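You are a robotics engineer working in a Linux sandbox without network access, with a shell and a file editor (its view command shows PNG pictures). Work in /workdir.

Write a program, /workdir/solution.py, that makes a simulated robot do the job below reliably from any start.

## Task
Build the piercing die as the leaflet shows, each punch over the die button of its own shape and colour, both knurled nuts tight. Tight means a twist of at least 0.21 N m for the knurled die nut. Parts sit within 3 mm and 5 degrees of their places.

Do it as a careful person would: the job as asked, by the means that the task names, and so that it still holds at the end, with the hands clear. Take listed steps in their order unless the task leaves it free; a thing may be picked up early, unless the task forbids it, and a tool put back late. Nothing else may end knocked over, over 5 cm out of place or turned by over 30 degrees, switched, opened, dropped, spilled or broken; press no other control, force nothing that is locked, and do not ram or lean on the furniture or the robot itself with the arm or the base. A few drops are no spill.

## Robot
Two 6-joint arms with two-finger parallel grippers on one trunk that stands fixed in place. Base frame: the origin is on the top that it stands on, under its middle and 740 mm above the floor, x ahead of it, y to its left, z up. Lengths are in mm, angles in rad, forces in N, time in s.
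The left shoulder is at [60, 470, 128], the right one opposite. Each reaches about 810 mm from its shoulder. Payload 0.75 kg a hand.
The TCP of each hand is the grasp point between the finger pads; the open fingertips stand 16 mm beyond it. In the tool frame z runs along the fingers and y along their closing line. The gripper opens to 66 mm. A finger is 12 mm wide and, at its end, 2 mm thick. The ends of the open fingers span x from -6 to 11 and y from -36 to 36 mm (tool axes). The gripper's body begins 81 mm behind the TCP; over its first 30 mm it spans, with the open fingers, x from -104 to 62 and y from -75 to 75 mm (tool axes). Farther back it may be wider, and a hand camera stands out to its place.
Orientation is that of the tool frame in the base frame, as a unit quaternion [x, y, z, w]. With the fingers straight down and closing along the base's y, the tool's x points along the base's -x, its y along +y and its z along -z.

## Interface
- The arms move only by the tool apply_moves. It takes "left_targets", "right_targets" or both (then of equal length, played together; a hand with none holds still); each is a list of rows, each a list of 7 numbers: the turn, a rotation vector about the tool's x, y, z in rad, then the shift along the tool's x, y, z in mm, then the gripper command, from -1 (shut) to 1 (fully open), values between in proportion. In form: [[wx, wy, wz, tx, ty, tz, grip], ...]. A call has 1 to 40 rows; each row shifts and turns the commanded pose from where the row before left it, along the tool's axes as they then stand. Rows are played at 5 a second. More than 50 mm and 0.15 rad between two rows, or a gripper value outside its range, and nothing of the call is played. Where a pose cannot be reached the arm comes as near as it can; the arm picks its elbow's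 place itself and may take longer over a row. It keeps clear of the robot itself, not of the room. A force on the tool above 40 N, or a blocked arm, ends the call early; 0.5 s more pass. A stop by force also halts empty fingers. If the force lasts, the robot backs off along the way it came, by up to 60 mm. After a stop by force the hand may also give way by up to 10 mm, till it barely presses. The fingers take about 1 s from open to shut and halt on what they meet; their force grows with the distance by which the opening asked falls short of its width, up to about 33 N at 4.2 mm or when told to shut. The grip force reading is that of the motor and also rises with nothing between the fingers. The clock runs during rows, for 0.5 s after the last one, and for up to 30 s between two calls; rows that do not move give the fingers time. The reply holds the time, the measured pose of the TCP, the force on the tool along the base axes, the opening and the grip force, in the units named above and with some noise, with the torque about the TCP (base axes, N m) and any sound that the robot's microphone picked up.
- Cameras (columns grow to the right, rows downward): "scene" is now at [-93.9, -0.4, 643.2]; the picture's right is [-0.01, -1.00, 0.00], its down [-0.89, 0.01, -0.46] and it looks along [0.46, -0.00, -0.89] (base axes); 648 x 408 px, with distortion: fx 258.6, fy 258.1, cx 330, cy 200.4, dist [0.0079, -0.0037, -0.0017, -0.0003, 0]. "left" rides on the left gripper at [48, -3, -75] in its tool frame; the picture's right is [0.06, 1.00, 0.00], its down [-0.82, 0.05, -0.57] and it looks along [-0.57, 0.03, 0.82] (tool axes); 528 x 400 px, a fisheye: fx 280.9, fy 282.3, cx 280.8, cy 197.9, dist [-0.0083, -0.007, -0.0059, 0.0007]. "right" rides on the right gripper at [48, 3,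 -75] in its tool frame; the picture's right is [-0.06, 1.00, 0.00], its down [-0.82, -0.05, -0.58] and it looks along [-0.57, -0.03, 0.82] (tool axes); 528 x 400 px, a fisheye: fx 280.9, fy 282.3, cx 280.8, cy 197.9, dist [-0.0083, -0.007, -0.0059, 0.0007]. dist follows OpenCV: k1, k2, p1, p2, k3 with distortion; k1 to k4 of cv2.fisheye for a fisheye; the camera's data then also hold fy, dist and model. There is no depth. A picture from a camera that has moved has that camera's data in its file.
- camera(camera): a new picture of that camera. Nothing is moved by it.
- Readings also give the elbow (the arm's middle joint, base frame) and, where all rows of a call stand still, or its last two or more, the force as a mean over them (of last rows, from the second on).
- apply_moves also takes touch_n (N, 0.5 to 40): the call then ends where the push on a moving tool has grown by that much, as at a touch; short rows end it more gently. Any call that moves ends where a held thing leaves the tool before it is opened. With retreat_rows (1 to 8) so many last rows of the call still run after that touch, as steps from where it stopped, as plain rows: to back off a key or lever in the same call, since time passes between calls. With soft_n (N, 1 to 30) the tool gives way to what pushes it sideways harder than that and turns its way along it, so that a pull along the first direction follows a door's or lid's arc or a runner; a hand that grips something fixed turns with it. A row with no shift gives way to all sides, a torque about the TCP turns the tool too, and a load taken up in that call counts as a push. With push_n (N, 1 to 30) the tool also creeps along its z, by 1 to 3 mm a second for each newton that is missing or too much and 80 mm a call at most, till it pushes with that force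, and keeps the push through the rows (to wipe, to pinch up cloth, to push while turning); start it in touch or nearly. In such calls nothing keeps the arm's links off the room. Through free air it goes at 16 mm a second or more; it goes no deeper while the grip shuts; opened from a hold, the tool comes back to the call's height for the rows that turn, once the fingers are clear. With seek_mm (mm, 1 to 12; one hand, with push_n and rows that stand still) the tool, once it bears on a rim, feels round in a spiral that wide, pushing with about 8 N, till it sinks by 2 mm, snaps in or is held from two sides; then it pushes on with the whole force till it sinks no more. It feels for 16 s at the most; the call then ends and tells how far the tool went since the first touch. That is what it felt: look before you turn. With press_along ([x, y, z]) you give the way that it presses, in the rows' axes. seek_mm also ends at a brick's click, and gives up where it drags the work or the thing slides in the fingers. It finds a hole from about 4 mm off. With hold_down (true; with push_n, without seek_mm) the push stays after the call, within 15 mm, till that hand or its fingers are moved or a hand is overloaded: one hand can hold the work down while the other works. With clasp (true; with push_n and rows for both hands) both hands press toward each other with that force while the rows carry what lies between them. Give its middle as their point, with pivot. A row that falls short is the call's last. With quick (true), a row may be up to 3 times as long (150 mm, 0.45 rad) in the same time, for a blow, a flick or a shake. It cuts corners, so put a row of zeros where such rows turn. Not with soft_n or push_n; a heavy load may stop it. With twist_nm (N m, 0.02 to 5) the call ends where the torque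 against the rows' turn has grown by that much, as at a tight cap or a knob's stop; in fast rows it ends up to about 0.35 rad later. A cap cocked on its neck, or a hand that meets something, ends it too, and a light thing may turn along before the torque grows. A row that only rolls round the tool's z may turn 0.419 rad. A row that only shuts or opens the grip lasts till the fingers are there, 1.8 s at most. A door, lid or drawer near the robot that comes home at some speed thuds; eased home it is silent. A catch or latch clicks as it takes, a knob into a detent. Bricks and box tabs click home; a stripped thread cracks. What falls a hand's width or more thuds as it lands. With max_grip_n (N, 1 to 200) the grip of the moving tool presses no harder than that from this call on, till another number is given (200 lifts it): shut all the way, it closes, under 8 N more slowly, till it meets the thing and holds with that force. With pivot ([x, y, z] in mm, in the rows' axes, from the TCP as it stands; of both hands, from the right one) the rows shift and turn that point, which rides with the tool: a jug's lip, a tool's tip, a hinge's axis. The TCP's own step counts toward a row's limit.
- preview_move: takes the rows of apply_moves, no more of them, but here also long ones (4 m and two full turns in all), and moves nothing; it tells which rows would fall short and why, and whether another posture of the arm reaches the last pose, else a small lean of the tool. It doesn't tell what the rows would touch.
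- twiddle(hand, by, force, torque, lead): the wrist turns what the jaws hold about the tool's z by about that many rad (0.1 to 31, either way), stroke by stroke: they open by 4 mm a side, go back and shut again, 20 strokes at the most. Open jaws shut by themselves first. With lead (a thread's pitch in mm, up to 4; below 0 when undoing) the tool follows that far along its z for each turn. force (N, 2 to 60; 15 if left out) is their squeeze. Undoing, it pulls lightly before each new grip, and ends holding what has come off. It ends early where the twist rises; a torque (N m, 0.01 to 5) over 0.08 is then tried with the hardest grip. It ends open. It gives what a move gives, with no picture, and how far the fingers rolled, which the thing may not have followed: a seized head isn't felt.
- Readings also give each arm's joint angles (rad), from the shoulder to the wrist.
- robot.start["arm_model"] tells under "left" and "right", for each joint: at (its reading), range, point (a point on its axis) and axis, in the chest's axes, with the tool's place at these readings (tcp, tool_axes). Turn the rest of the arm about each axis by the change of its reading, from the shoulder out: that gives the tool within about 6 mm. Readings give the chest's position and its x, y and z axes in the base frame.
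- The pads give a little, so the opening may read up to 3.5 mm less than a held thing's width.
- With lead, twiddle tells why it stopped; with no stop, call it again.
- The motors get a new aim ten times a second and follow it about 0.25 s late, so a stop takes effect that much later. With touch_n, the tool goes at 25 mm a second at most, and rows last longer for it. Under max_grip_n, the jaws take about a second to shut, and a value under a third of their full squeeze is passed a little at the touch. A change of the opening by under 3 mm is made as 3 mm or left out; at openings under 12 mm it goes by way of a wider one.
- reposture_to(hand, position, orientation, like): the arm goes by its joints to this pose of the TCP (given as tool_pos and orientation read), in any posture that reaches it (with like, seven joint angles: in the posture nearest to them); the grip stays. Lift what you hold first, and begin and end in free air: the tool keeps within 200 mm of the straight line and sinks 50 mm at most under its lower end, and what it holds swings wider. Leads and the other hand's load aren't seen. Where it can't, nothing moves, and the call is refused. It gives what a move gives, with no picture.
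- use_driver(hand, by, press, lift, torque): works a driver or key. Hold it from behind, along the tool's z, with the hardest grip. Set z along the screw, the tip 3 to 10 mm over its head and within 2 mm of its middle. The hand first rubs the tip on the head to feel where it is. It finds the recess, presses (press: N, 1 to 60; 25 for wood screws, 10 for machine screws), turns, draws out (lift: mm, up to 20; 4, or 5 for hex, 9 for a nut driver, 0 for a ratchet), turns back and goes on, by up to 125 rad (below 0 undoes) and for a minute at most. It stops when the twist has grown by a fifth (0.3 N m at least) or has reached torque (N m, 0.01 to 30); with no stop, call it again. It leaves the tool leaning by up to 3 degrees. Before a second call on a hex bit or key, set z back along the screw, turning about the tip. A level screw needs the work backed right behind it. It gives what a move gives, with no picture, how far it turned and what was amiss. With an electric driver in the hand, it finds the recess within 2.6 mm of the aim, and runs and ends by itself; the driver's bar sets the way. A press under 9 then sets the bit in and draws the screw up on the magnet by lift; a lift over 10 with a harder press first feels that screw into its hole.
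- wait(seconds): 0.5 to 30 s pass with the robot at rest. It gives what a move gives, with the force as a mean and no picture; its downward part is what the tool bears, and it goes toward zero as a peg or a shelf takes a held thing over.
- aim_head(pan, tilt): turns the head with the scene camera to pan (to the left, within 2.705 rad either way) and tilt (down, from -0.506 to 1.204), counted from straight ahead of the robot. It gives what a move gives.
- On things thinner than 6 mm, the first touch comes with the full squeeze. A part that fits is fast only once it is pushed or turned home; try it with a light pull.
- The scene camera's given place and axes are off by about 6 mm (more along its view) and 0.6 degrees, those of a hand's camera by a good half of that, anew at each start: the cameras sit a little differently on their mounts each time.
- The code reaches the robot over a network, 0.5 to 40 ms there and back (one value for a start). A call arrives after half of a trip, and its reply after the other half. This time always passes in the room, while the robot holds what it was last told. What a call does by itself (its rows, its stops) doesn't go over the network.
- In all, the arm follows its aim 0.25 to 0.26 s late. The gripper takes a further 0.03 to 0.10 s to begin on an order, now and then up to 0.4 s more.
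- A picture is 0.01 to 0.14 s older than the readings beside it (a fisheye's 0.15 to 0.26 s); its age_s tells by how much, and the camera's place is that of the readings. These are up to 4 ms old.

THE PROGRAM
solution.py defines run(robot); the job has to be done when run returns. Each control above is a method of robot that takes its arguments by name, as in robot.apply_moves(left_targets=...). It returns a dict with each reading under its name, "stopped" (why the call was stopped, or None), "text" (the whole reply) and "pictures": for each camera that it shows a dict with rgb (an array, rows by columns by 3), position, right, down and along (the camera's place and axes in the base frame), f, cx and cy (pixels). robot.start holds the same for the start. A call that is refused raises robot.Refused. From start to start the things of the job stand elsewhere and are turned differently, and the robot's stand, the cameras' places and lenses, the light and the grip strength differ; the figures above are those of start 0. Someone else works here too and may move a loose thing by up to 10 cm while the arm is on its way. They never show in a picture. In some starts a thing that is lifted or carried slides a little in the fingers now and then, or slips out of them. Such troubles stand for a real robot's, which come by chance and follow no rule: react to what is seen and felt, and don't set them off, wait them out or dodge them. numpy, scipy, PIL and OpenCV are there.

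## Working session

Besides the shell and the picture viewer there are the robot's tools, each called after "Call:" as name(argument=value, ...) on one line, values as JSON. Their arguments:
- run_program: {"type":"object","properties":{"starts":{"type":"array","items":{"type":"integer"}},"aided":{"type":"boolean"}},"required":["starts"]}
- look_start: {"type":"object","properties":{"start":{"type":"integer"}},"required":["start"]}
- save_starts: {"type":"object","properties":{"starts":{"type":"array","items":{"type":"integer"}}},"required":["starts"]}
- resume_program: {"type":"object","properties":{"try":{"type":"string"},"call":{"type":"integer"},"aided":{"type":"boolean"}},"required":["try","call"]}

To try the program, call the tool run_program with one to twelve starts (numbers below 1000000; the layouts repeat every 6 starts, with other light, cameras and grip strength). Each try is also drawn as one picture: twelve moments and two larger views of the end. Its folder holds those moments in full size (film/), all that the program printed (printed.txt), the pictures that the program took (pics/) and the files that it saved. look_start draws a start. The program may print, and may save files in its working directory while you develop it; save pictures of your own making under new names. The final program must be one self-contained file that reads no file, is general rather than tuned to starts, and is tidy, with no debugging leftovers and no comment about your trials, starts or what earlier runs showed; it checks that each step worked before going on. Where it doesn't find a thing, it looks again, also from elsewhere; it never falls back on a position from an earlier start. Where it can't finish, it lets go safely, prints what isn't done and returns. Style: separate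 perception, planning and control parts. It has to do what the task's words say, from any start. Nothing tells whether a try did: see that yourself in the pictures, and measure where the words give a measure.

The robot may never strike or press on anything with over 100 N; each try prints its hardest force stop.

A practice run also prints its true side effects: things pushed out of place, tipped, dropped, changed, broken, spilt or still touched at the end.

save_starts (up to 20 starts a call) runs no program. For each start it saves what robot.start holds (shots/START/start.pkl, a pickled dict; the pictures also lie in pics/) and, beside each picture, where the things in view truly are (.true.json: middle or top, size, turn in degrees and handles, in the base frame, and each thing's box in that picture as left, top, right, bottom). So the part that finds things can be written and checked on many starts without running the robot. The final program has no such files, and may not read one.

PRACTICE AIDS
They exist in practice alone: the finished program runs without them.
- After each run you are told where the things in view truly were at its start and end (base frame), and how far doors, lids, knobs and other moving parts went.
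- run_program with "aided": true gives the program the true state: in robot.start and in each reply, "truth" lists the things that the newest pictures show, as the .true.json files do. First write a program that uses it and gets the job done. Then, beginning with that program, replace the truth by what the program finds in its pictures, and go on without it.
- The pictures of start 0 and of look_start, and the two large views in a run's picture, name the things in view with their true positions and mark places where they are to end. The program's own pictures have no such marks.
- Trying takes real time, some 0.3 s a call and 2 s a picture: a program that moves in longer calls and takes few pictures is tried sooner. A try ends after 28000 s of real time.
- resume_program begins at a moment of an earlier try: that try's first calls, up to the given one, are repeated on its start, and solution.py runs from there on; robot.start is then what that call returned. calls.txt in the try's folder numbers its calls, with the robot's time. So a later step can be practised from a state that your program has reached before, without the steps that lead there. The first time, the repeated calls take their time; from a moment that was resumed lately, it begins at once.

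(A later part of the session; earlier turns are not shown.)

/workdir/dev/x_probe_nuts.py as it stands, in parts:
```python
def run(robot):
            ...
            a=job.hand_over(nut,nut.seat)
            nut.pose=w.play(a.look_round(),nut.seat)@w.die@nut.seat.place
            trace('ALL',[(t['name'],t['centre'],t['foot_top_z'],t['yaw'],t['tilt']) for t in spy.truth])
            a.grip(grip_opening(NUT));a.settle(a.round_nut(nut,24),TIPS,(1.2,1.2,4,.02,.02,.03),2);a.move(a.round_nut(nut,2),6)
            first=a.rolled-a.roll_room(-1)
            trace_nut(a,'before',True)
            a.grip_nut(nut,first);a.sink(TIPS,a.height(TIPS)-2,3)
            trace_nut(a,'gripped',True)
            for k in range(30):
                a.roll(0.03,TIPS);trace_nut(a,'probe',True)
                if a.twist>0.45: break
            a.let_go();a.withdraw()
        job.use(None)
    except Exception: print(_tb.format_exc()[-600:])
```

```bash
cd /workdir; awk '/def .*(twist|stroke|nut|tighten|roll)/{p=1} p{print}' src/55_skills.py | sed -n 1,220p
```

```text
    def straddle(self, nut):
        """Bring the open fingers down round a nut from above."""
        self.grip(NUT_OPENING)
        self.settle(self.round_nut(nut, 24), TIPS, (1.2, 1.2, 4, 0.02, 0.02, 0.03), 2)
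        self.move(self.round_nut(nut, 2), 6)

    def stay_astride(self, nut):
        """If the hand has wandered off a nut, lift it and come down anew."""
        if np.linalg.norm((carry(self.pose, TIPS) - nut.middle)[:2]) > 9:
            trace('WANDERED', carry(self.pose, TIPS) - nut.middle)  #dev
            self.withdraw()
            self.straddle(nut)

    def grip_nut(self, nut, rolled):
        """Take a new grip on a nut on its stud, with the hand rolled so far."""
        self.let_go()
        self.stay_astride(nut)
        self.grip(NUT_OPENING)
        if self.height(TIPS) < nut.pose[2, 3] + NUT_GRIP - 2:
            self.settle(self.round_nut(nut), TIPS, (1.5, 1.5, 1, 0.03, 0.03, 0.05), 2)
        self.roll(rolled - self.rolled, TIPS)
        self.stay_astride(nut)
        self.settle(self.round_nut(nut), TIPS, (0.7, 0.7, 1.2, 0.02, 0.02, 0.03), 5)
        trace_arm(self, 'round nut', self.round_nut(nut), TIPS)  #dev
        self.close_on(nut)

    def round_nut(self, nut, rise=0.0):
        return hand_at(planar(*nut.pose[:2, 3], heading(self.pose), nut.pose[2, 3] + NUT_GRIP + rise))

    def wind(self, end, wanted, twists):
        """Roll on toward end, the slower the stiffer it goes; returns whether the twist has got to be the wanted one.

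        Fingers that slip can't give that much, so somewhat less is asked the longer the nut has been stiff.
        """
        step, track = 0.06, [(self.rolled, carry(self.pose, TIPS))]
        while end - self.rolled > 0.06 and len(track) < 80:
            stop = self.roll(min(step, end - self.rolled), TIPS)
            trace_nut(self, 'wind', self.twist > STIFF_TWIST and len(track) % 4 == 1)  #dev
            track.append((self.rolled, carry(self.pose, TIPS)))
            walked = max(np.linalg.norm(track[-1][1] - tips) for rolled, tips in track if self.rolled - rolled < 0.5)
            sunk = track[0][1][2] - self.height(TIPS)
            if stop or walked > 3 or sunk > 3.5 or not self.holds(NUT.width):
                trace('WALKED', stop, round(walked, 1), round(sunk, 1))  #dev
                break
            twists.append(self.twist)
            bar = max(LEAST_TWIST, wanted - 0.006 * sum(twist > STIFF_TWIST for twist in twists))
            if sum(twist > bar for twist in twists[-6:]) >= 2:
                return True
            step = np.clip((bar + 0.05 - self.twist) / 1.2, 0.04, 0.35)
        return False

    def tighten(self, nut, twist, run, ease):
        """Run a nut down its stud, stroke by stroke; returns whether it took the twist."""
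        nut.pose = self.world.play(self.look_round(), nut.seat) @ self.world.die @ nut.seat.place
        self.straddle(nut)
        first, last = self.rolled - self.roll_room(-1), self.rolled + self.roll_room(1)
        trace('stroke', first, last)  #dev
        if last - first < 0.7:
            raise Setback('there is no room to turn the nut')
        twists, firm = [], False
        while run > 0.3 and not firm:
            self.grip_nut(nut, first)
            self.sink(TIPS, self.height(TIPS) - 2, 3)
            firm = self.wind(min(last, first + run), twist, twists)
            run -= max(self.rolled - first, (last - first) / 2)
            trace_nut(self, 'turned', True)  #dev
        strokes = int(np.ceil(ease / (last - first))) if firm else 0
        for _ in range(strokes):
            self.grip_nut(nut, last)
            self.roll(-ease / strokes, TIPS)
            trace_nut(self, 'eased', True)  #dev
        self.let_go()
        self.withdraw()
        return firm
```

```bash
cd /workdir; cat dev/build.py; grep -n "def trace_nut" -A14 dev/hooks.py; grep -n "_SEATS" dev/hooks.py; for d in $(grep -l "'probe'" runs/*/solution.py); do ls -ld --time-style=full-iso $(dirname $d); done; ls -ld --time-style=full-iso runs/04[5-9]* runs/05[0-4]* | awk '{print $7,$9}' | cut -c1-8,19- | tr '\n' ' '; ls shots | tr '\n' ' '
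```

```text
"""python3 dev/build.py final | dev [RUN CALL] [stop=NAME] [extra=FILE]"""
import sys,glob
a=[x for x in sys.argv[1:] if '=' not in x];o=dict(x.split('=') for x in sys.argv[1:] if '=' in x)
src='\n\n\n'.join(open(f).read().strip('\n') for f in sorted(glob.glob('/workdir/src/*.py')))+'\n'
if a[0]=='final': src=''.join(l for l in src.splitlines(True) if not l.rstrip().endswith('#dev'))
else:
    src+=open('/workdir/dev/hooks.py').read()+f"\nRESUME={repr(f'/workdir/runs/{a[1]}/ck_{a[2]}.pkl') if len(a)>1 else None}\nSTOP_AT={o.get('stop')!r}\n"
    if 'extra' in o: src+=open(o['extra']).read()
compile(src,'s','exec');open(o.get('out','/workdir/solution.py'),'w').write(src)
63:def trace_nut(a,tag,truth=False):
64-    if _SPY[0] is None: return
65-    t=''
66-    if truth and _SPY[0].truth is not None:
67-        a.picture();p=carry(a.pose,TIPS);t=[(t['name'][-4:],t['centre'],t['foot_top_z'],t['yaw'],t['tilt']) for t in _SPY[0].truth or () if 'nut' in t['name'] and abs(t['centre'][1]-p[1])<30 or 'shoe' in t['name']]
68-    trace(tag,carry(a.pose,TIPS).round(1),'roll',a.joints[5].round(2),'lag',round((a.aim-a.joints)[5]*1e3),'twist',round(a.twist,2),'F',np.round(a.reply[a.side+'_force']).astype(int),a.gap,[l for l in tell(a.reply) if 'stops so far' not in l] or '',t)
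33:_KINDS={k.name:k for k in [BASE,RACK,*STOCK]};_SEATS=[s for ss in STEPS for s in ss]
43:        if isinstance(o,Seat): return ('s',[i for i,x in enumerate(_SEATS) if x is o][0])
45:    def persistent_load(s,p): return _SPY[0] if p[0]=='robot' else globals()[p[1]] if p[0]=='g' else _KINDS[p[1]] if p[0]=='k' else _SEATS[p[1]]
drwxr-xr-x 3 agent agent 4096 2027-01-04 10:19:46.732104719 +0000 runs/042_start54
drwxr-xr-x 5 agent agent 4096 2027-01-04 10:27:52.504125208 +0000 runs/043_start54
drwxr-xr-x 5 agent agent 4096 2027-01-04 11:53:58.004343080 +0000 runs/044_start59
drwxr-xr-x 5 agent agent 4096 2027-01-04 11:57:25.252351822 +0000 runs/045_start59
drwxr-xr-x 5 agent agent 4096 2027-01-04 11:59:57.528358245 +0000 runs/046_start59
drwxr-xr-x 5 agent agent 4096 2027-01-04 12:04:54.028370750 +0000 runs/047_start59
drwxr-xr-x 5 agent agent 4096 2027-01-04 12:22:42.056415798 +0000 runs/049_start59
11:57:25 runs/045_start59 11:59:57 runs/046_start59 12:04:54 runs/047_start59 12:11:17 runs/048_start59 12:22:42 runs/049_start59 12:36:02 runs/050_start59 12:39:33 runs/051_start59 13:43:32 runs/052_start60 13:10:39 runs/052_start61 13:45:41 runs/052_start62 13:42:39 runs/052_start63 13:39:33 runs/052_start64 13:38:43 runs/052_start65 13:49:23 runs/052_start66 13:40:32 runs/052_start67 13:50:41 runs/052_start68 13:39:46 runs/052_start69 13:49:37 runs/052_start70 13:57:29 runs/052_start71 14:07:23 runs/053_start61 14:11:34 runs/053_start62 14:27:06 runs/053_start63 14:18:03 runs/053_start64 15:00:17 runs/054_start60 15:00:55 runs/054_start61 15:02:09 runs/054_start64 15:01:54 runs/054_start65 0 1 10 1002 1003 1004 1005 1006 1007 1008 1009 1010 1011 1012 1013 1014 1015 1016 1017 1018 1019 1020 1021 1022 1023 1024 1025 1026 1027 1028 1029 1030 1031 1032 1033 1034 1035 1036 1037 1038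 1039 1040 1041 1042 1043 1044 1045 1046 1047 1048 1049 1050 1051 1052 1053 1054 1055 1056 1057 1058 1059 1060 1061 11 12 13 14 15 16 17 18 19 2 20 2001 2002 2003 2004 2005 2006 2007 2008 2009 2010 2011 2012 2013 2014 2015 2016 2017 2018 2019 2020 2021 2022 2023 2024 2025 2026 2027 2028 2029 2030 2031 2032 2033 2034 2035 2036 2037 2038 2039 2040 2041 2042 2043 2044 2045 2046 2047 2048 2049 2050 2051 2052 2053 2054 2055 2056 2057 2058 2059 2060 2061 2062 2063 2064 2065 2066 2067 2068 2069 2070 2071 2072 2073 2074 2075 2076 2077 2078 2079 2080 21 22 23 24 25 26 27 28 29 3 4 5 53 54 59 6 7 8 9 
```

Call:
save_starts(starts=[89])

```text
shots/89: start.pkl, pics/000_scene.true.json, pics/000_right.true.json, pics/000_left.true.json
```

```bash
cd /workdir; diff -r src /tmp/src_056 && echo src same; tail -32 runs/049_start59/solution.py | diff - <(tail -32 dev/x_probe_nuts.py) | head -20; grep -n "probe\|before\|gripped\|SETBACK" runs/049_start59/log.txt | cut -c1-230 | head -50; cat runs/049_start59/printed.txt; sed -n 1,62p dev/hooks.py | cut -c1-200; ls runs/056_start89/pics | sed 's/_.*//' | sort -n | tail -1; wc -l runs/056_start89/calls.txt
```

```text
src same
0a1,5
>     spy=_SPY[0]=Spy(robot)
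>     try:
>         spy.start=_pk.load(open(f'/workdir/shots/{START}/start.pkl','rb'))
>         job=Job(spy);w=job.world
>         for a in job.arms.values(): a._read(robot.start)
6,7c11
<         job.arms['left'].parked=True
<         for side in ['right']:
---
>         for side in job.arms:
14d17
<         Job.planner=lambda s,t,o=None:Planner({'right':s.arms['right'].calibration},s.world,t,o)
28,29d30
<         a=job.hand_over(nut,nut.seat);trace('RESULT eased',a.tighten(nut,SNUG_TWIST,90,10))
<         a=job.hand_over(nut,nut.seat);trace('RESULT again',a.tighten(nut,FIRM_TWIST,90,0))
32d32
< START=59
14:42 before [161.6   8.4 114.1] roll 1.53 lag 1 twist -0.0 F [0 2 7] 39.0  [('shoe', [160.0, -50.0, 105.0], [89.0, 122.0], -91.0, 0), (' nut', [161.0, 8.0, 111.0], [101.0, 120.0], -36.0, 0)]
17:56 gripped [163.8   9.5 112.5] roll -2.52 lag 1 twist 0.03 F [ -2 -10   6] 26.4  [('shoe', [160.0, -50.0, 105.0], [89.0, 122.0], -91.0, 0), (' nut', [161.0, 8.0, 110.0], [101.0, 120.0], -36.0, 0)]
18:58 probe [163.8   9.5 112.5] roll -2.51 lag 26 twist 0.34 F [-2 -8  5] 26.5  [('shoe', [160.0, -50.0, 105.0], [89.0, 122.0], -91.0, 0), (' nut', [161.0, 8.0, 110.0], [101.0, 120.0], -36.0, 0)]
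19:60 probe [163.8   9.4 112.4] roll -2.48 lag 28 twist 0.44 F [-2 -6  6] 26.5  [('shoe', [160.0, -50.0, 105.0], [89.0, 122.0], -91.0, 0), (' nut', [161.0, 8.0, 110.0], [101.0, 120.0], -36.0, 0)]
20:62 probe [163.8   9.4 112.3] roll -2.45 lag 28 twist 0.39 F [-1 -6  6] 26.6  [('shoe', [160.0, -50.0, 105.0], [89.0, 122.0], -91.0, 0), (' nut', [161.0, 8.0, 110.0], [101.0, 120.0], -36.0, 0)]
21:64 probe [163.8   9.2 112.1] roll -2.42 lag 27 twist 0.38 F [-2 -9  4] 26.8  [('shoe', [160.0, -50.0, 105.0], [89.0, 122.0], -91.0, 0), (' nut', [161.0, 8.0, 110.0], [101.0, 120.0], -37.0, 0)]
22:66 probe [164.    9.2 111.9] roll -2.39 lag 23 twist 0.28 F [ -3 -20   2] 26.9  [('shoe', [160.0, -50.0, 105.0], [89.0, 122.0], -91.0, 0), (' nut', [161.0, 8.0, 110.0], [101.0, 120.0], -37.0, 0)]
23:68 probe [164.1   9.3 111.9] roll -2.36 lag 20 twist 0.32 F [ -2 -11   3] 27.0  [('shoe', [160.0, -50.0, 105.0], [89.0, 122.0], -91.0, 0), (' nut', [161.0, 8.0, 110.0], [101.0, 120.0], -37.0, 0)]
24:70 probe [164.    9.2 111.7] roll -2.33 lag 21 twist 0.3 F [ -2 -12   4] 27.0  [('shoe', [160.0, -50.0, 105.0], [89.0, 122.0], -91.0, 0), (' nut', [161.0, 8.0, 110.0], [101.0, 120.0], -37.0, 0)]
25:72 probe [163.9   9.2 111.5] roll -2.3 lag 21 twist 0.26 F [ -2 -11   3] 27.1  [('shoe', [160.0, -50.0, 105.0], [89.0, 122.0], -91.0, 0), (' nut', [161.0, 8.0, 110.0], [101.0, 120.0], -37.0, 0)]
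26:74 probe [163.9   9.  111.6] roll -2.26 lag 14 twist 0.24 F [ -2 -11   3] 27.1  [('shoe', [160.0, -50.0, 105.0], [89.0, 122.0], -91.0, 0), (' nut', [161.0, 8.0, 110.0], [101.0, 120.0], -37.0, 0)]
27:76 probe [164.3   9.3 111.6] roll -2.23 lag 13 twist 0.14 F [ 0 -1  8] 27.1  [('shoe', [160.0, -50.0, 105.0], [89.0, 122.0], -91.0, 0), (' nut', [161.0, 8.0, 110.0], [101.0, 120.0], -37.0, 0)]
28:78 probe [164.5   9.3 111.5] roll -2.2 lag 15 twist 0.09 F [ 1  1 14] 27.0  [('shoe', [160.0, -50.0, 105.0], [89.0, 122.0], -91.0, 0), (' nut', [161.0, 8.0, 110.0], [101.0, 120.0], -37.0, 0)]
29:80 probe [164.7   9.4 111. ] roll -2.17 lag 13 twist 0.08 F [ 2  8 14] 26.9  [('shoe', [160.0, -50.0, 105.0], [89.0, 122.0], -91.0, 0), (' nut', [161.0, 8.0, 110.0], [101.0, 120.0], -37.0, 0)]
30:82 probe [164.8   9.4 110.7] roll -2.14 lag 10 twist 0.11 F [ -2 -14   2] 26.8  [('shoe', [160.0, -50.0, 105.0], [89.0, 122.0], -91.0, 0), (' nut', [161.0, 8.0, 110.0], [101.0, 120.0], -37.0, 0)]
31:84 probe [164.7   9.3 110.6] roll -2.11 lag 11 twist 0.07 F [ -3 -15   1] 26.6  [('shoe', [160.0, -50.0, 105.0], [89.0, 122.0], -91.0, 0), (' nut', [161.0, 8.0, 110.0], [101.0, 120.0], -37.0, 0)]
32:86 probe [164.9   9.2 110.5] roll -2.07 lag 7 twist 0.01 F [ 2  6 11] 26.6  [('shoe', [160.0, -50.0, 105.0], [89.0, 122.0], -91.0, 0), (' nut', [161.0, 8.0, 110.0], [101.0, 120.0], -37.0, 0)]
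33:88 probe [165.2   9.3 110.4] roll -2.05 lag 10 twist 0.14 F [ 2  6 11] 26.5  [('shoe', [160.0, -50.0, 105.0], [89.0, 122.0], -91.0, 0), (' nut', [161.0, 8.0, 110.0], [101.0, 120.0], -37.0, 0)]
34:90 probe [165.2   9.3 110.4] roll -2.03 lag 22 twist 0.25 F [ -3 -14   1] 26.5  [('shoe', [160.0, -50.0, 105.0], [89.0, 122.0], -91.0, 0), (' nut', [161.0, 8.0, 110.0], [101.0, 120.0], -37.0, 0)]
35:92 probe [165.7   9.1 110.3] roll -2.0 lag 24 twist 0.29 F [ -2 -18   0] 26.4  [('shoe', [160.0, -50.0, 105.0], [89.0, 122.0], -91.0, 0), (' nut', [161.0, 8.0, 110.0], [101.0, 120.0], -37.0, 0)]
36:94 probe [166.3   9.1 110.3] roll -1.97 lag 28 twist 0.4 F [ 2  4 10] 26.4  [('shoe', [160.0, -50.0, 105.0], [89.0, 122.0], -91.0, 0), (' nut', [161.0, 8.0, 110.0], [101.0, 120.0], -37.0, 0)]
37:96 probe [166.1   9.2 110.3] roll -1.95 lag 32 twist 0.39 F [ 3  6 12] 26.5  [('shoe', [160.0, -50.0, 105.0], [89.0, 122.0], -91.0, 0), (' nut', [161.0, 8.0, 110.0], [101.0, 120.0], -37.0, 0)]
38:98 probe [166.2   9.2 110.3] roll -1.93 lag 39 twist 0.44 F [ -2 -14   1] 26.5  [('shoe', [160.0, -50.0, 105.0], [89.0, 122.0], -92.0, 0), (' nut', [161.0, 8.0, 111.0], [101.0, 120.0], -37.0, 0)]
39:100 probe [167.1   9.  110.3] roll -1.89 lag 32 twist 0.39 F [2 4 9] 26.5  [('shoe', [160.0, -50.0, 105.0], [89.0, 122.0], -91.0, 0), (' nut', [161.0, 8.0, 110.0], [101.0, 120.0], -37.0, 0)]
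40:102 probe [167.4   8.7 110.2] roll -1.86 lag 35 twist 0.35 F [ -1 -17  -1] 26.6  [('shoe', [160.0, -50.0, 105.0], [89.0, 122.0], -91.0, 0), (' nut', [161.0, 8.0, 111.0], [101.0, 120.0], -37.0, 0)]
41:104 probe [167.9   8.8 110.3] roll -1.83 lag 33 twist 0.34 F [ 3  6 13] 26.8  [('shoe', [160.0, -50.0, 105.0], [89.0, 122.0], -91.0, 0), (' nut', [161.0, 8.0, 110.0], [101.0, 120.0], -37.0, 0)]
42:106 probe [168.3   8.6 110.3] roll -1.79 lag 28 twist 0.29 F [ 4  6 13] 26.9  [('shoe', [160.0, -50.0, 105.0], [89.0, 122.0], -91.0, 0), (' nut', [161.0, 8.0, 110.0], [101.0, 120.0], -37.0, 0)]
43:108 probe [168.6   8.5 110.4] roll -1.76 lag 23 twist 0.23 F [3 2 9] 27.0  [('shoe', [160.0, -50.0, 105.0], [89.0, 122.0], -91.0, 0), (' nut', [161.0, 8.0, 110.0], [101.0, 120.0], -37.0, 0)]
44:110 probe [169.2   7.9 110. ] roll -1.72 lag 10 twist 0.09 F [4 2 9] 26.6  [('shoe', [160.0, -50.0, 105.0], [89.0, 122.0], -91.0, 0), (' nut', [161.0, 8.0, 110.0], [101.0, 120.0], -37.0, 0)]
45:112 probe [169.4   7.7 110. ] roll -1.69 lag 15 twist 0.14 F [3 0 9] 26.5  [('shoe', [160.0, -50.0, 105.0], [89.0, 122.0], -91.0, 0), (' nut', [161.0, 8.0, 111.0], [101.0, 120.0], -37.0, 0)]
46:114 probe [169.8   7.4 110. ] roll -1.66 lag 14 twist 0.13 F [  2 -10   6] 26.4  [('shoe', [160.0, -50.0, 105.0], [89.0, 122.0], -91.0, 0), (' nut', [161.0, 8.0, 111.0], [101.0, 120.0], -37.0, 0)]
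47:116 probe [170.    7.  110.1] roll -1.63 lag 11 twist 0.14 F [  3 -10   5] 26.2  [('shoe', [160.0, -50.0, 105.0], [89.0, 122.0], -91.0, 0), (' nut', [161.0, 8.0, 111.0], [101.0, 120.0], -37.0, 0)]
51:129 before [ 161.5 -106.9  117.1] roll -0.09 lag 5 twist -0.02 F [1 0 6] 38.2  [('shoe', [160.0, -50.0, 105.0], [89.0, 122.0], -91.0, 0), (' nut', [159.0, -108.0, 110.0], [101.0, 120.0], -125.0, 0)]
54:143 gripped [ 160.5 -106.9  112.2] roll -2.49 lag 5 twist 0.01 F [ -3 -11   2] 26.8  [('shoe', [160.0, -50.0, 105.0], [89.0, 122.0], -91.0, 0), (' nut', [159.0, -108.0, 110.0], [101.0, 120.0], -125.0, 0)]
55:145 probe [ 160.5 -107.   112.2] roll -2.48 lag 23 twist 0.34 F [-1 -7  2] 26.9  [('shoe', [160.0, -50.0, 105.0], [89.0, 122.0], -91.0, 0), (' nut', [159.0, -108.0, 110.0], [101.0, 120.0], -125.0, 0)]
56:147 probe [ 160.4 -107.1  112.1] roll -2.45 lag 21 twist 0.27 F [-2 -6  2] 27.0  [('shoe', [160.0, -50.0, 105.0], [89.0, 122.0], -91.0, 0), (' nut', [159.0, -108.0, 110.0], [101.0, 120.0], -125.0, 0)]
57:149 probe [ 160.4 -107.1  112.1] roll -2.42 lag 25 twist 0.28 F [-2 -6  2] 27.0  [('shoe', [160.0, -50.0, 105.0], [89.0, 122.0], -91.0, 0), (' nut', [159.0, -108.0, 110.0], [101.0, 120.0], -125.0, 0)]
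58:151 probe [ 160.1 -107.1  112. ] roll -2.38 lag 18 twist 0.28 F [-1 -6  1] 27.1  [('shoe', [160.0, -50.0, 105.0], [89.0, 122.0], -91.0, 0), (' nut', [159.0, -108.0, 110.0], [101.0, 120.0], -125.0, 0)]
59:153 probe [ 160.1 -107.1  112. ] roll -2.36 lag 20 twist 0.25 F [-2 -7  2] 27.1  [('shoe', [160.0, -50.0, 105.0], [89.0, 122.0], -91.0, 0), (' nut', [159.0, -108.0, 110.0], [101.0, 120.0], -125.0, 0)]
60:155 probe [ 160.4 -107.1  112. ] roll -2.32 lag 17 twist 0.18 F [2 5 9] 27.1  [('shoe', [160.0, -50.0, 105.0], [89.0, 122.0], -91.0, 0), (' nut', [159.0, -108.0, 110.0], [101.0, 120.0], -125.0, 0)]
61:157 probe [ 160.4 -107.2  111.9] roll -2.29 lag 16 twist 0.2 F [-1 -7  3] 27.0  [('shoe', [160.0, -50.0, 105.0], [89.0, 122.0], -91.0, 0), (' nut', [159.0, -108.0, 110.0], [101.0, 120.0], -125.0, 0)]
62:159 probe [ 160.3 -107.3  111.9] roll -2.26 lag 12 twist 0.18 F [-2 -6  2] 27.0  [('shoe', [160.0, -50.0, 105.0], [89.0, 122.0], -91.0, 0), (' nut', [159.0, -108.0, 110.0], [101.0, 120.0], -125.0, 0)]
63:161 probe [ 160.4 -107.1  111.9] roll -2.23 lag 14 twist 0.08 F [ 0 -2  5] 26.9  [('shoe', [160.0, -50.0, 105.0], [89.0, 122.0], -91.0, 0), (' nut', [159.0, -108.0, 110.0], [101.0, 120.0], -125.0, 0)]
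64:163 probe [ 160.3 -107.1  111.9] roll -2.19 lag 4 twist 0.16 F [-2 -7  0] 26.6  [('shoe', [160.0, -50.0, 105.0], [89.0, 122.0], -91.0, 0), (' nut', [159.0, -108.0, 110.0], [101.0, 120.0], -125.0, 0)]
65:165 probe [ 160.2 -107.2  111.9] roll -2.16 lag 5 twist 0.06 F [1 3 5] 26.6  [('shoe', [160.0, -50.0, 105.0], [89.0, 122.0], -91.0, 0), (' nut', [159.0, -108.0, 110.0], [101.0, 120.0], -125.0, 0)]
66:167 probe [ 160.3 -107.2  111.9] roll -2.14 lag 10 twist 0.14 F [2 2 5] 26.5  [('shoe', [160.0, -50.0, 105.0], [89.0, 122.0], -91.0, 0), (' nut', [159.0, -108.0, 110.0], [101.0, 120.0], -125.0, 0)]
67:169 probe [ 160.2 -107.1  111.9] roll -2.11 lag 18 twist 0.2 F [-2 -6  2] 26.5  [('shoe', [160.0, -50.0, 105.0], [89.0, 122.0], -91.0, 0), (' nut', [159.0, -108.0, 110.0], [101.0, 120.0], -125.0, 0)]
68:171 probe [ 160.3 -107.   111.9] roll -2.09 lag 20 twist 0.32 F [ 0 -6  2] 26.5  [('shoe', [160.0, -50.0, 105.0], [89.0, 122.0], -91.0, 0), (' nut', [159.0, -108.0, 110.0], [101.0, 120.0], -125.0, 0)]
69:173 probe [ 160.2 -107.1  111.8] roll -2.06 lag 23 twist 0.37 F [ 1 -2  6] 26.5  [('shoe', [160.0, -50.0, 105.0], [89.0, 122.0], -91.0, 0), (' nut', [159.0, -108.0, 110.0], [101.0, 120.0], -125.0, 0)]
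70:175 probe [ 160.  -107.1  111.8] roll -2.03 lag 26 twist 0.45 F [-1 -8  0] 26.6  [('shoe', [160.0, -50.0, 105.0], [89.0, 122.0], -91.0, 0), (' nut', [159.0, -108.0, 110.0], [101.0, 120.0], -125.0, 0)]

# ---- dev hooks
import pickle as _pk, time as _tm, os as _os, traceback as _tb
np.set_printoptions(precision=2,suppress=True,linewidth=200)
_SAID=set();_LOG=[None];_SPY=[None];_T0=_tm.time();_NF=[0]
def show(M): return np.r_[M[:3,3],np.degrees(vector_of(M[:3,:3]))].round(1)
class Spy:
    def __init__(s,robot,n=0): s._r=robot;s.start=robot.start;s.Refused=robot.Refused;s.n=n;s.truth=None;s.t=0
    def __getattr__(s,k):
        f=getattr(s._r,k)
        def g(**a):
            try: r=f(**a)
            except s.Refused as e: trace('REFUSED',k,e);raise
            s.n+=1;s.truth=r.get('truth',s.truth);s.t=r.get('time_s',s.t)
            if k=='preview_move' and 'every row' not in r['text']: trace('preview',r['text'][:200])
            return r
        return g
def trace(*a):
    if _SPY[0] is None:
        if _os.environ.get('TRACE'): print(*a)
        return
    if _LOG[0] is None:_LOG[0]=open('log.txt','w',buffering=1)
    _LOG[0].write(f'{_SPY[0].n} '+' '.join(str(x) for x in a)+'\n')
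def tell(r): return [l for l in r['text'].splitlines() if not any(l.startswith(k) for k in('time_s','left_','right_','chest','head pan','left joints','right joints','truth'))]
def trace_arm(a,tag,target,point):
    trace(tag,carry(a.pose,point)-carry(target,point),np.degrees(vector_of(a.pose[:3,:3]@target[:3,:3].T)).round(1),'lead',((a.aim-a.joints)*1e3).round().astype(int),'F',np.round(a.reply[a.side+'_forc
def trace_fit(tag,view,shape,expected,fit,others):
    if _SPY[0] is None: return
    _NF[0]+=1;d=to_twist(frame(fit.pose[:3,:3]@expected[:3,:3].T,carry(fit.pose,shape.middle)-carry(expected,shape.middle)));d[3:]/=DEG
    trace(f'fit#{_NF[0]}',tag,round(fit.quality,2),fit.count,d.round(1))
    _os.makedirs('dbg',exist_ok=True)
    _pk.dump(dict(tag=tag,pic=cv2.imencode('.png',view.picture['rgb'])[1],meta={k:v for k,v in view.picture.items() if k!='rgb'},pose=view.pose,expected=expected,fit=fit.pose,q=fit.quality,shape=_name
_KINDS={k.name:k for k in [BASE,RACK,*STOCK]};_SEATS=[s for ss in STEPS for s in ss]
def _name(shape): return next((n for n,k in _KINDS.items() if k.shape is shape),None)
_fs=finger_shape
def finger_shape(gap):
    s=_fs(gap);s.gap=gap;return s
class _P(_pk.Pickler):
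    def persistent_id(s,o):
        if isinstance(o,Spy): return ('robot',)
        if isinstance(o,type) and globals().get(o.__name__) is o: return ('g',o.__name__)
        if isinstance(o,Kind): return ('k',o.name)
        if isinstance(o,Seat): return ('s',[i for i,x in enumerate(_SEATS) if x is o][0])
class _U(_pk.Unpickler):
    def persistent_load(s,p): return _SPY[0] if p[0]=='robot' else globals()[p[1]] if p[0]=='g' else _KINDS[p[1]] if p[0]=='k' else _SEATS[p[1]]
def checkpoint(job,name):
    if _SPY[0] is None: return
    for t in _SPY[0].truth or ():
        if t['centre'][2]>24 and abs(t['centre'][0]-job.world.die[0,3])<25 and abs(t['centre'][1]-job.world.die[1,3])<110 and t['name'] not in _SAID: _SAID.add(t['name']);trace('TRUTH',t['name'],t['ce
    trace('CHECKPOINT',name,f'robot {_SPY[0].t:.0f}s real {_tm.time()-_T0:.0f}s');_P(open(f'ck_{_SPY[0].n}.pkl','wb')).dump(job)
    if STOP_AT and name.startswith(STOP_AT): raise KeyboardInterrupt
_run=run
def run(robot):
    try:
        if RESUME:
            _SPY[0]=Spy(robot,int(RESUME.split('_')[-1][:-4]));job=_U(open(RESUME,'rb')).load();RESUMED(job)
        else:
            _SPY[0]=Spy(robot);_run(_SPY[0])
    except KeyboardInterrupt: pass
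    except Exception: trace(_tb.format_exc());print(_tb.format_exc()[-400:])
    trace('END',f'robot {_SPY[0].t:.0f}s real {_tm.time()-_T0:.0f}s');print('END',_SPY[0].n,f'{_tm.time()-_T0:.0f}s')
def RESUMED(job): job.build();job.finish()
2271
2200 runs/056_start89/calls.txt
```

```bash
cd /workdir; cp solution.py /tmp/solution_final.py; cmp /tmp/solution_final.py /tmp/solution_056.py && echo backup ok
(sed 's/range(30)/range(12)/; s/a.twist>0.45/a.twist>0.42/' dev/x_probe_nuts.py; echo START=89) > /tmp/probe89.py
python3 dev/build.py dev extra=/tmp/probe89.py && tail -3 solution.py
setsid nohup sh -c 'sleep 2400; cp /tmp/solution_056.py /workdir/solution.py' >/dev/null 2>&1 &
```

```text
backup ok
        job.use(None)
    except Exception: print(_tb.format_exc()[-600:])
START=89
```

Call:
resume_program(try="056_start89", call=2200, aided=true)

```text
start 89: the program ran to its end; ended at 2806 s after 86 calls; force stops 0; side effects: none; picture: runs/058_start89/film.png
truly, at the start (base frame, mm): die pillar middle [230.0, 305.0, 56.0], turned -90.0 degrees; die pillar middle [230.0, 267.0, 56.0], turned -90.0 degrees; round die button middle [130.0, 223.0, 10.0], turned -88.0 degrees; diamond die button middle [165.0, 110.0, 10.0], turned -118.0 degrees; cross die button middle [172.0, 165.0, 10.0], turned -122.0 degrees; bronze stripper middle [34.0, 195.0, 5.0], turned -76.0 degrees; pillar spring middle [77.0, 63.0, 23.0], turned -88.0 degrees; pillar spring middle [44.0, -78.0, 23.0], turned -71.0 degrees; punch plate middle [147.0, -305.0, 23.0], turned -75.0 degrees; round piercing punch middle [230.0, 185.0, 30.0], turned -90.0 degrees; diamond piercing punch middle [230.0, 143.0, 30.0], turned -90.0 degrees; cross piercing punch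 middle [230.0, 227.0, 30.0], turned -90.0 degrees; top shoe middle [270.0, -260.0, 17.0], turned -104.0 degrees; knurled die nut middle [24.0, -179.0, 10.0], turned 85.0 degrees; knurled die nut middle [29.0, -316.0, 10.0], turned 109.0 degrees; leaflet middle [472.0, -13.0, 133.0], turned -85.0 degrees
truly, at the end (base frame, mm): die pillar middle [159.0, -135.0, 55.0], turned -113.0 degrees; die pillar middle [160.0, 35.0, 55.0], turned -90.0 degrees; bronze stripper middle [160.0, -50.0, 40.0], turned -90.0 degrees; pillar spring middle [161.0, 35.0, 45.0], turned -166.0 degrees; pillar spring middle [159.0, -135.0, 45.0], turned 31.0 degrees; punch plate middle [160.0, -50.0, 90.0], turned -91.0 degrees; top shoe middle [159.0, -49.0, 105.0], turned -91.0 degrees; knurled die nut middle [160.0, 8.0, 110.0], turned -58.0 degrees; knurled die nut middle [159.0, -108.0, 110.0], turned -157.0 degrees; leaflet middle [472.0, -13.0, 133.0], turned -85.0 degrees
Traceback (most recent call last):
  File "solution.py", line 2886, in run
    a.grip_nut(nut,first);a.sink(TIPS,a.height(TIPS)-2,3)
    ~~~~~~~~~~^^^^^^^^^^^
  File "solution.py", line 2488, in grip_nut
    self.close_on(nut)
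    ~~~~~~~~~~~~~^^^^^
  File "solution.py", line 2250, in close_on
    raise thing.lose('is not between the fingers')
<run_path>.Setback: the nut is not between the fingers
```

```bash
cd /workdir; cp /tmp/solution_056.py solution.py; cmp solution.py runs/056_start95/solution.py && echo "final restored = run 056"; python3 -m py_compile solution.py && echo compiles; grep -c "#dev\|pickle\|_SPY" solution.py; pgrep -af "sleep 2400"; cut -c1-220 runs/058_start89/log.txt | grep -v " ALL " | tail -45
```

```text
final restored = run 056
compiles
0
1 rebase [] [ 1.2  0.9  0.2 -0.3  0.1 -0.2]
4 rebase [] [ 1.9 -0.9 -0.7  0.2 -0.   0.2]
17 fit#1 die 0.87 104 [-1.  -4.3  1.  -0.9  0.4  2.2]
20 fit#2 die 0.62 192 [ 0.2  1.3  1.8  0.6 -0.1  0.1]
23 fit#3 die 0.83 229 [ 0.9 -0.3 -1.7  1.3  0.5  0.1]
26 fit#4 die 0.8 240 [ 0.9  1.2 -0.8  0.1  0.3  0.1]
29 fit#5 die 0.85 105 [ 0.4 -1.7  0.1 -0.  -0.1 -0. ]
32 fit#6 die 0.8 206 [-0.4 -0.3  0.2  0.2  0.1 -0.2]
35 fit#7 die 0.82 169 [-0.9  0.1 -0.4  0.1 -0.  -0.1]
35 pins [38.5 30.1]
46 fit#8 die 0.77 125 [-5.7 26.  11.8  4.8 -1.2  4.9]
49 fit#9 die 0.53 192 [ 0.4  1.5 -0.6  0.5  0.3  0.1]
52 fit#10 die 0.66 216 [  0.   -0.4 -13.1  -2.2   5.3  -0.2]
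55 fit#11 die 0.52 234 [-5.5 -1.5 -5.3 -1.1 -1.1  0.3]
58 fit#12 die 0.73 101 [ 0.3  0.3  0.2 -0.  -0.1 -0.2]
61 fit#13 die 0.78 205 [ 1.1 -1.  -5.2 -0.6 -0.8 -0.2]
64 fit#14 die 0.7 168 [ 2.1  0.2 -1.6 -0.3  0.5 -0.2]
64 pins [60.58 54.91]
69 fit#15 die 0.64 304 [-0.3 -0.3 -0.2  0.1  0.1 -0. ]
69 fit#16 guide punch plate 0.2 17 [-0.   0.4 -0.  -0.  -0.  -0. ]
75 before [158.4   5.3 117.6] roll -0.17 lag 4 twist -0.05 F [ 2 -6  7] 39.9  [('shoe', [159.0, -49.0, 105.0], [89.0, 122.0], -91.0, 0), (' nut', [160.0, 8.0, 110.0], [101.0, 120.0], -58.0, 0)]
83 round nut [ 0.6   0.64 -0.28] [-0.3 -0.1 -0. ] lead [  2 -42  -6   6   2  -4] F [  4 -14   0]
85 gap 23.0
```

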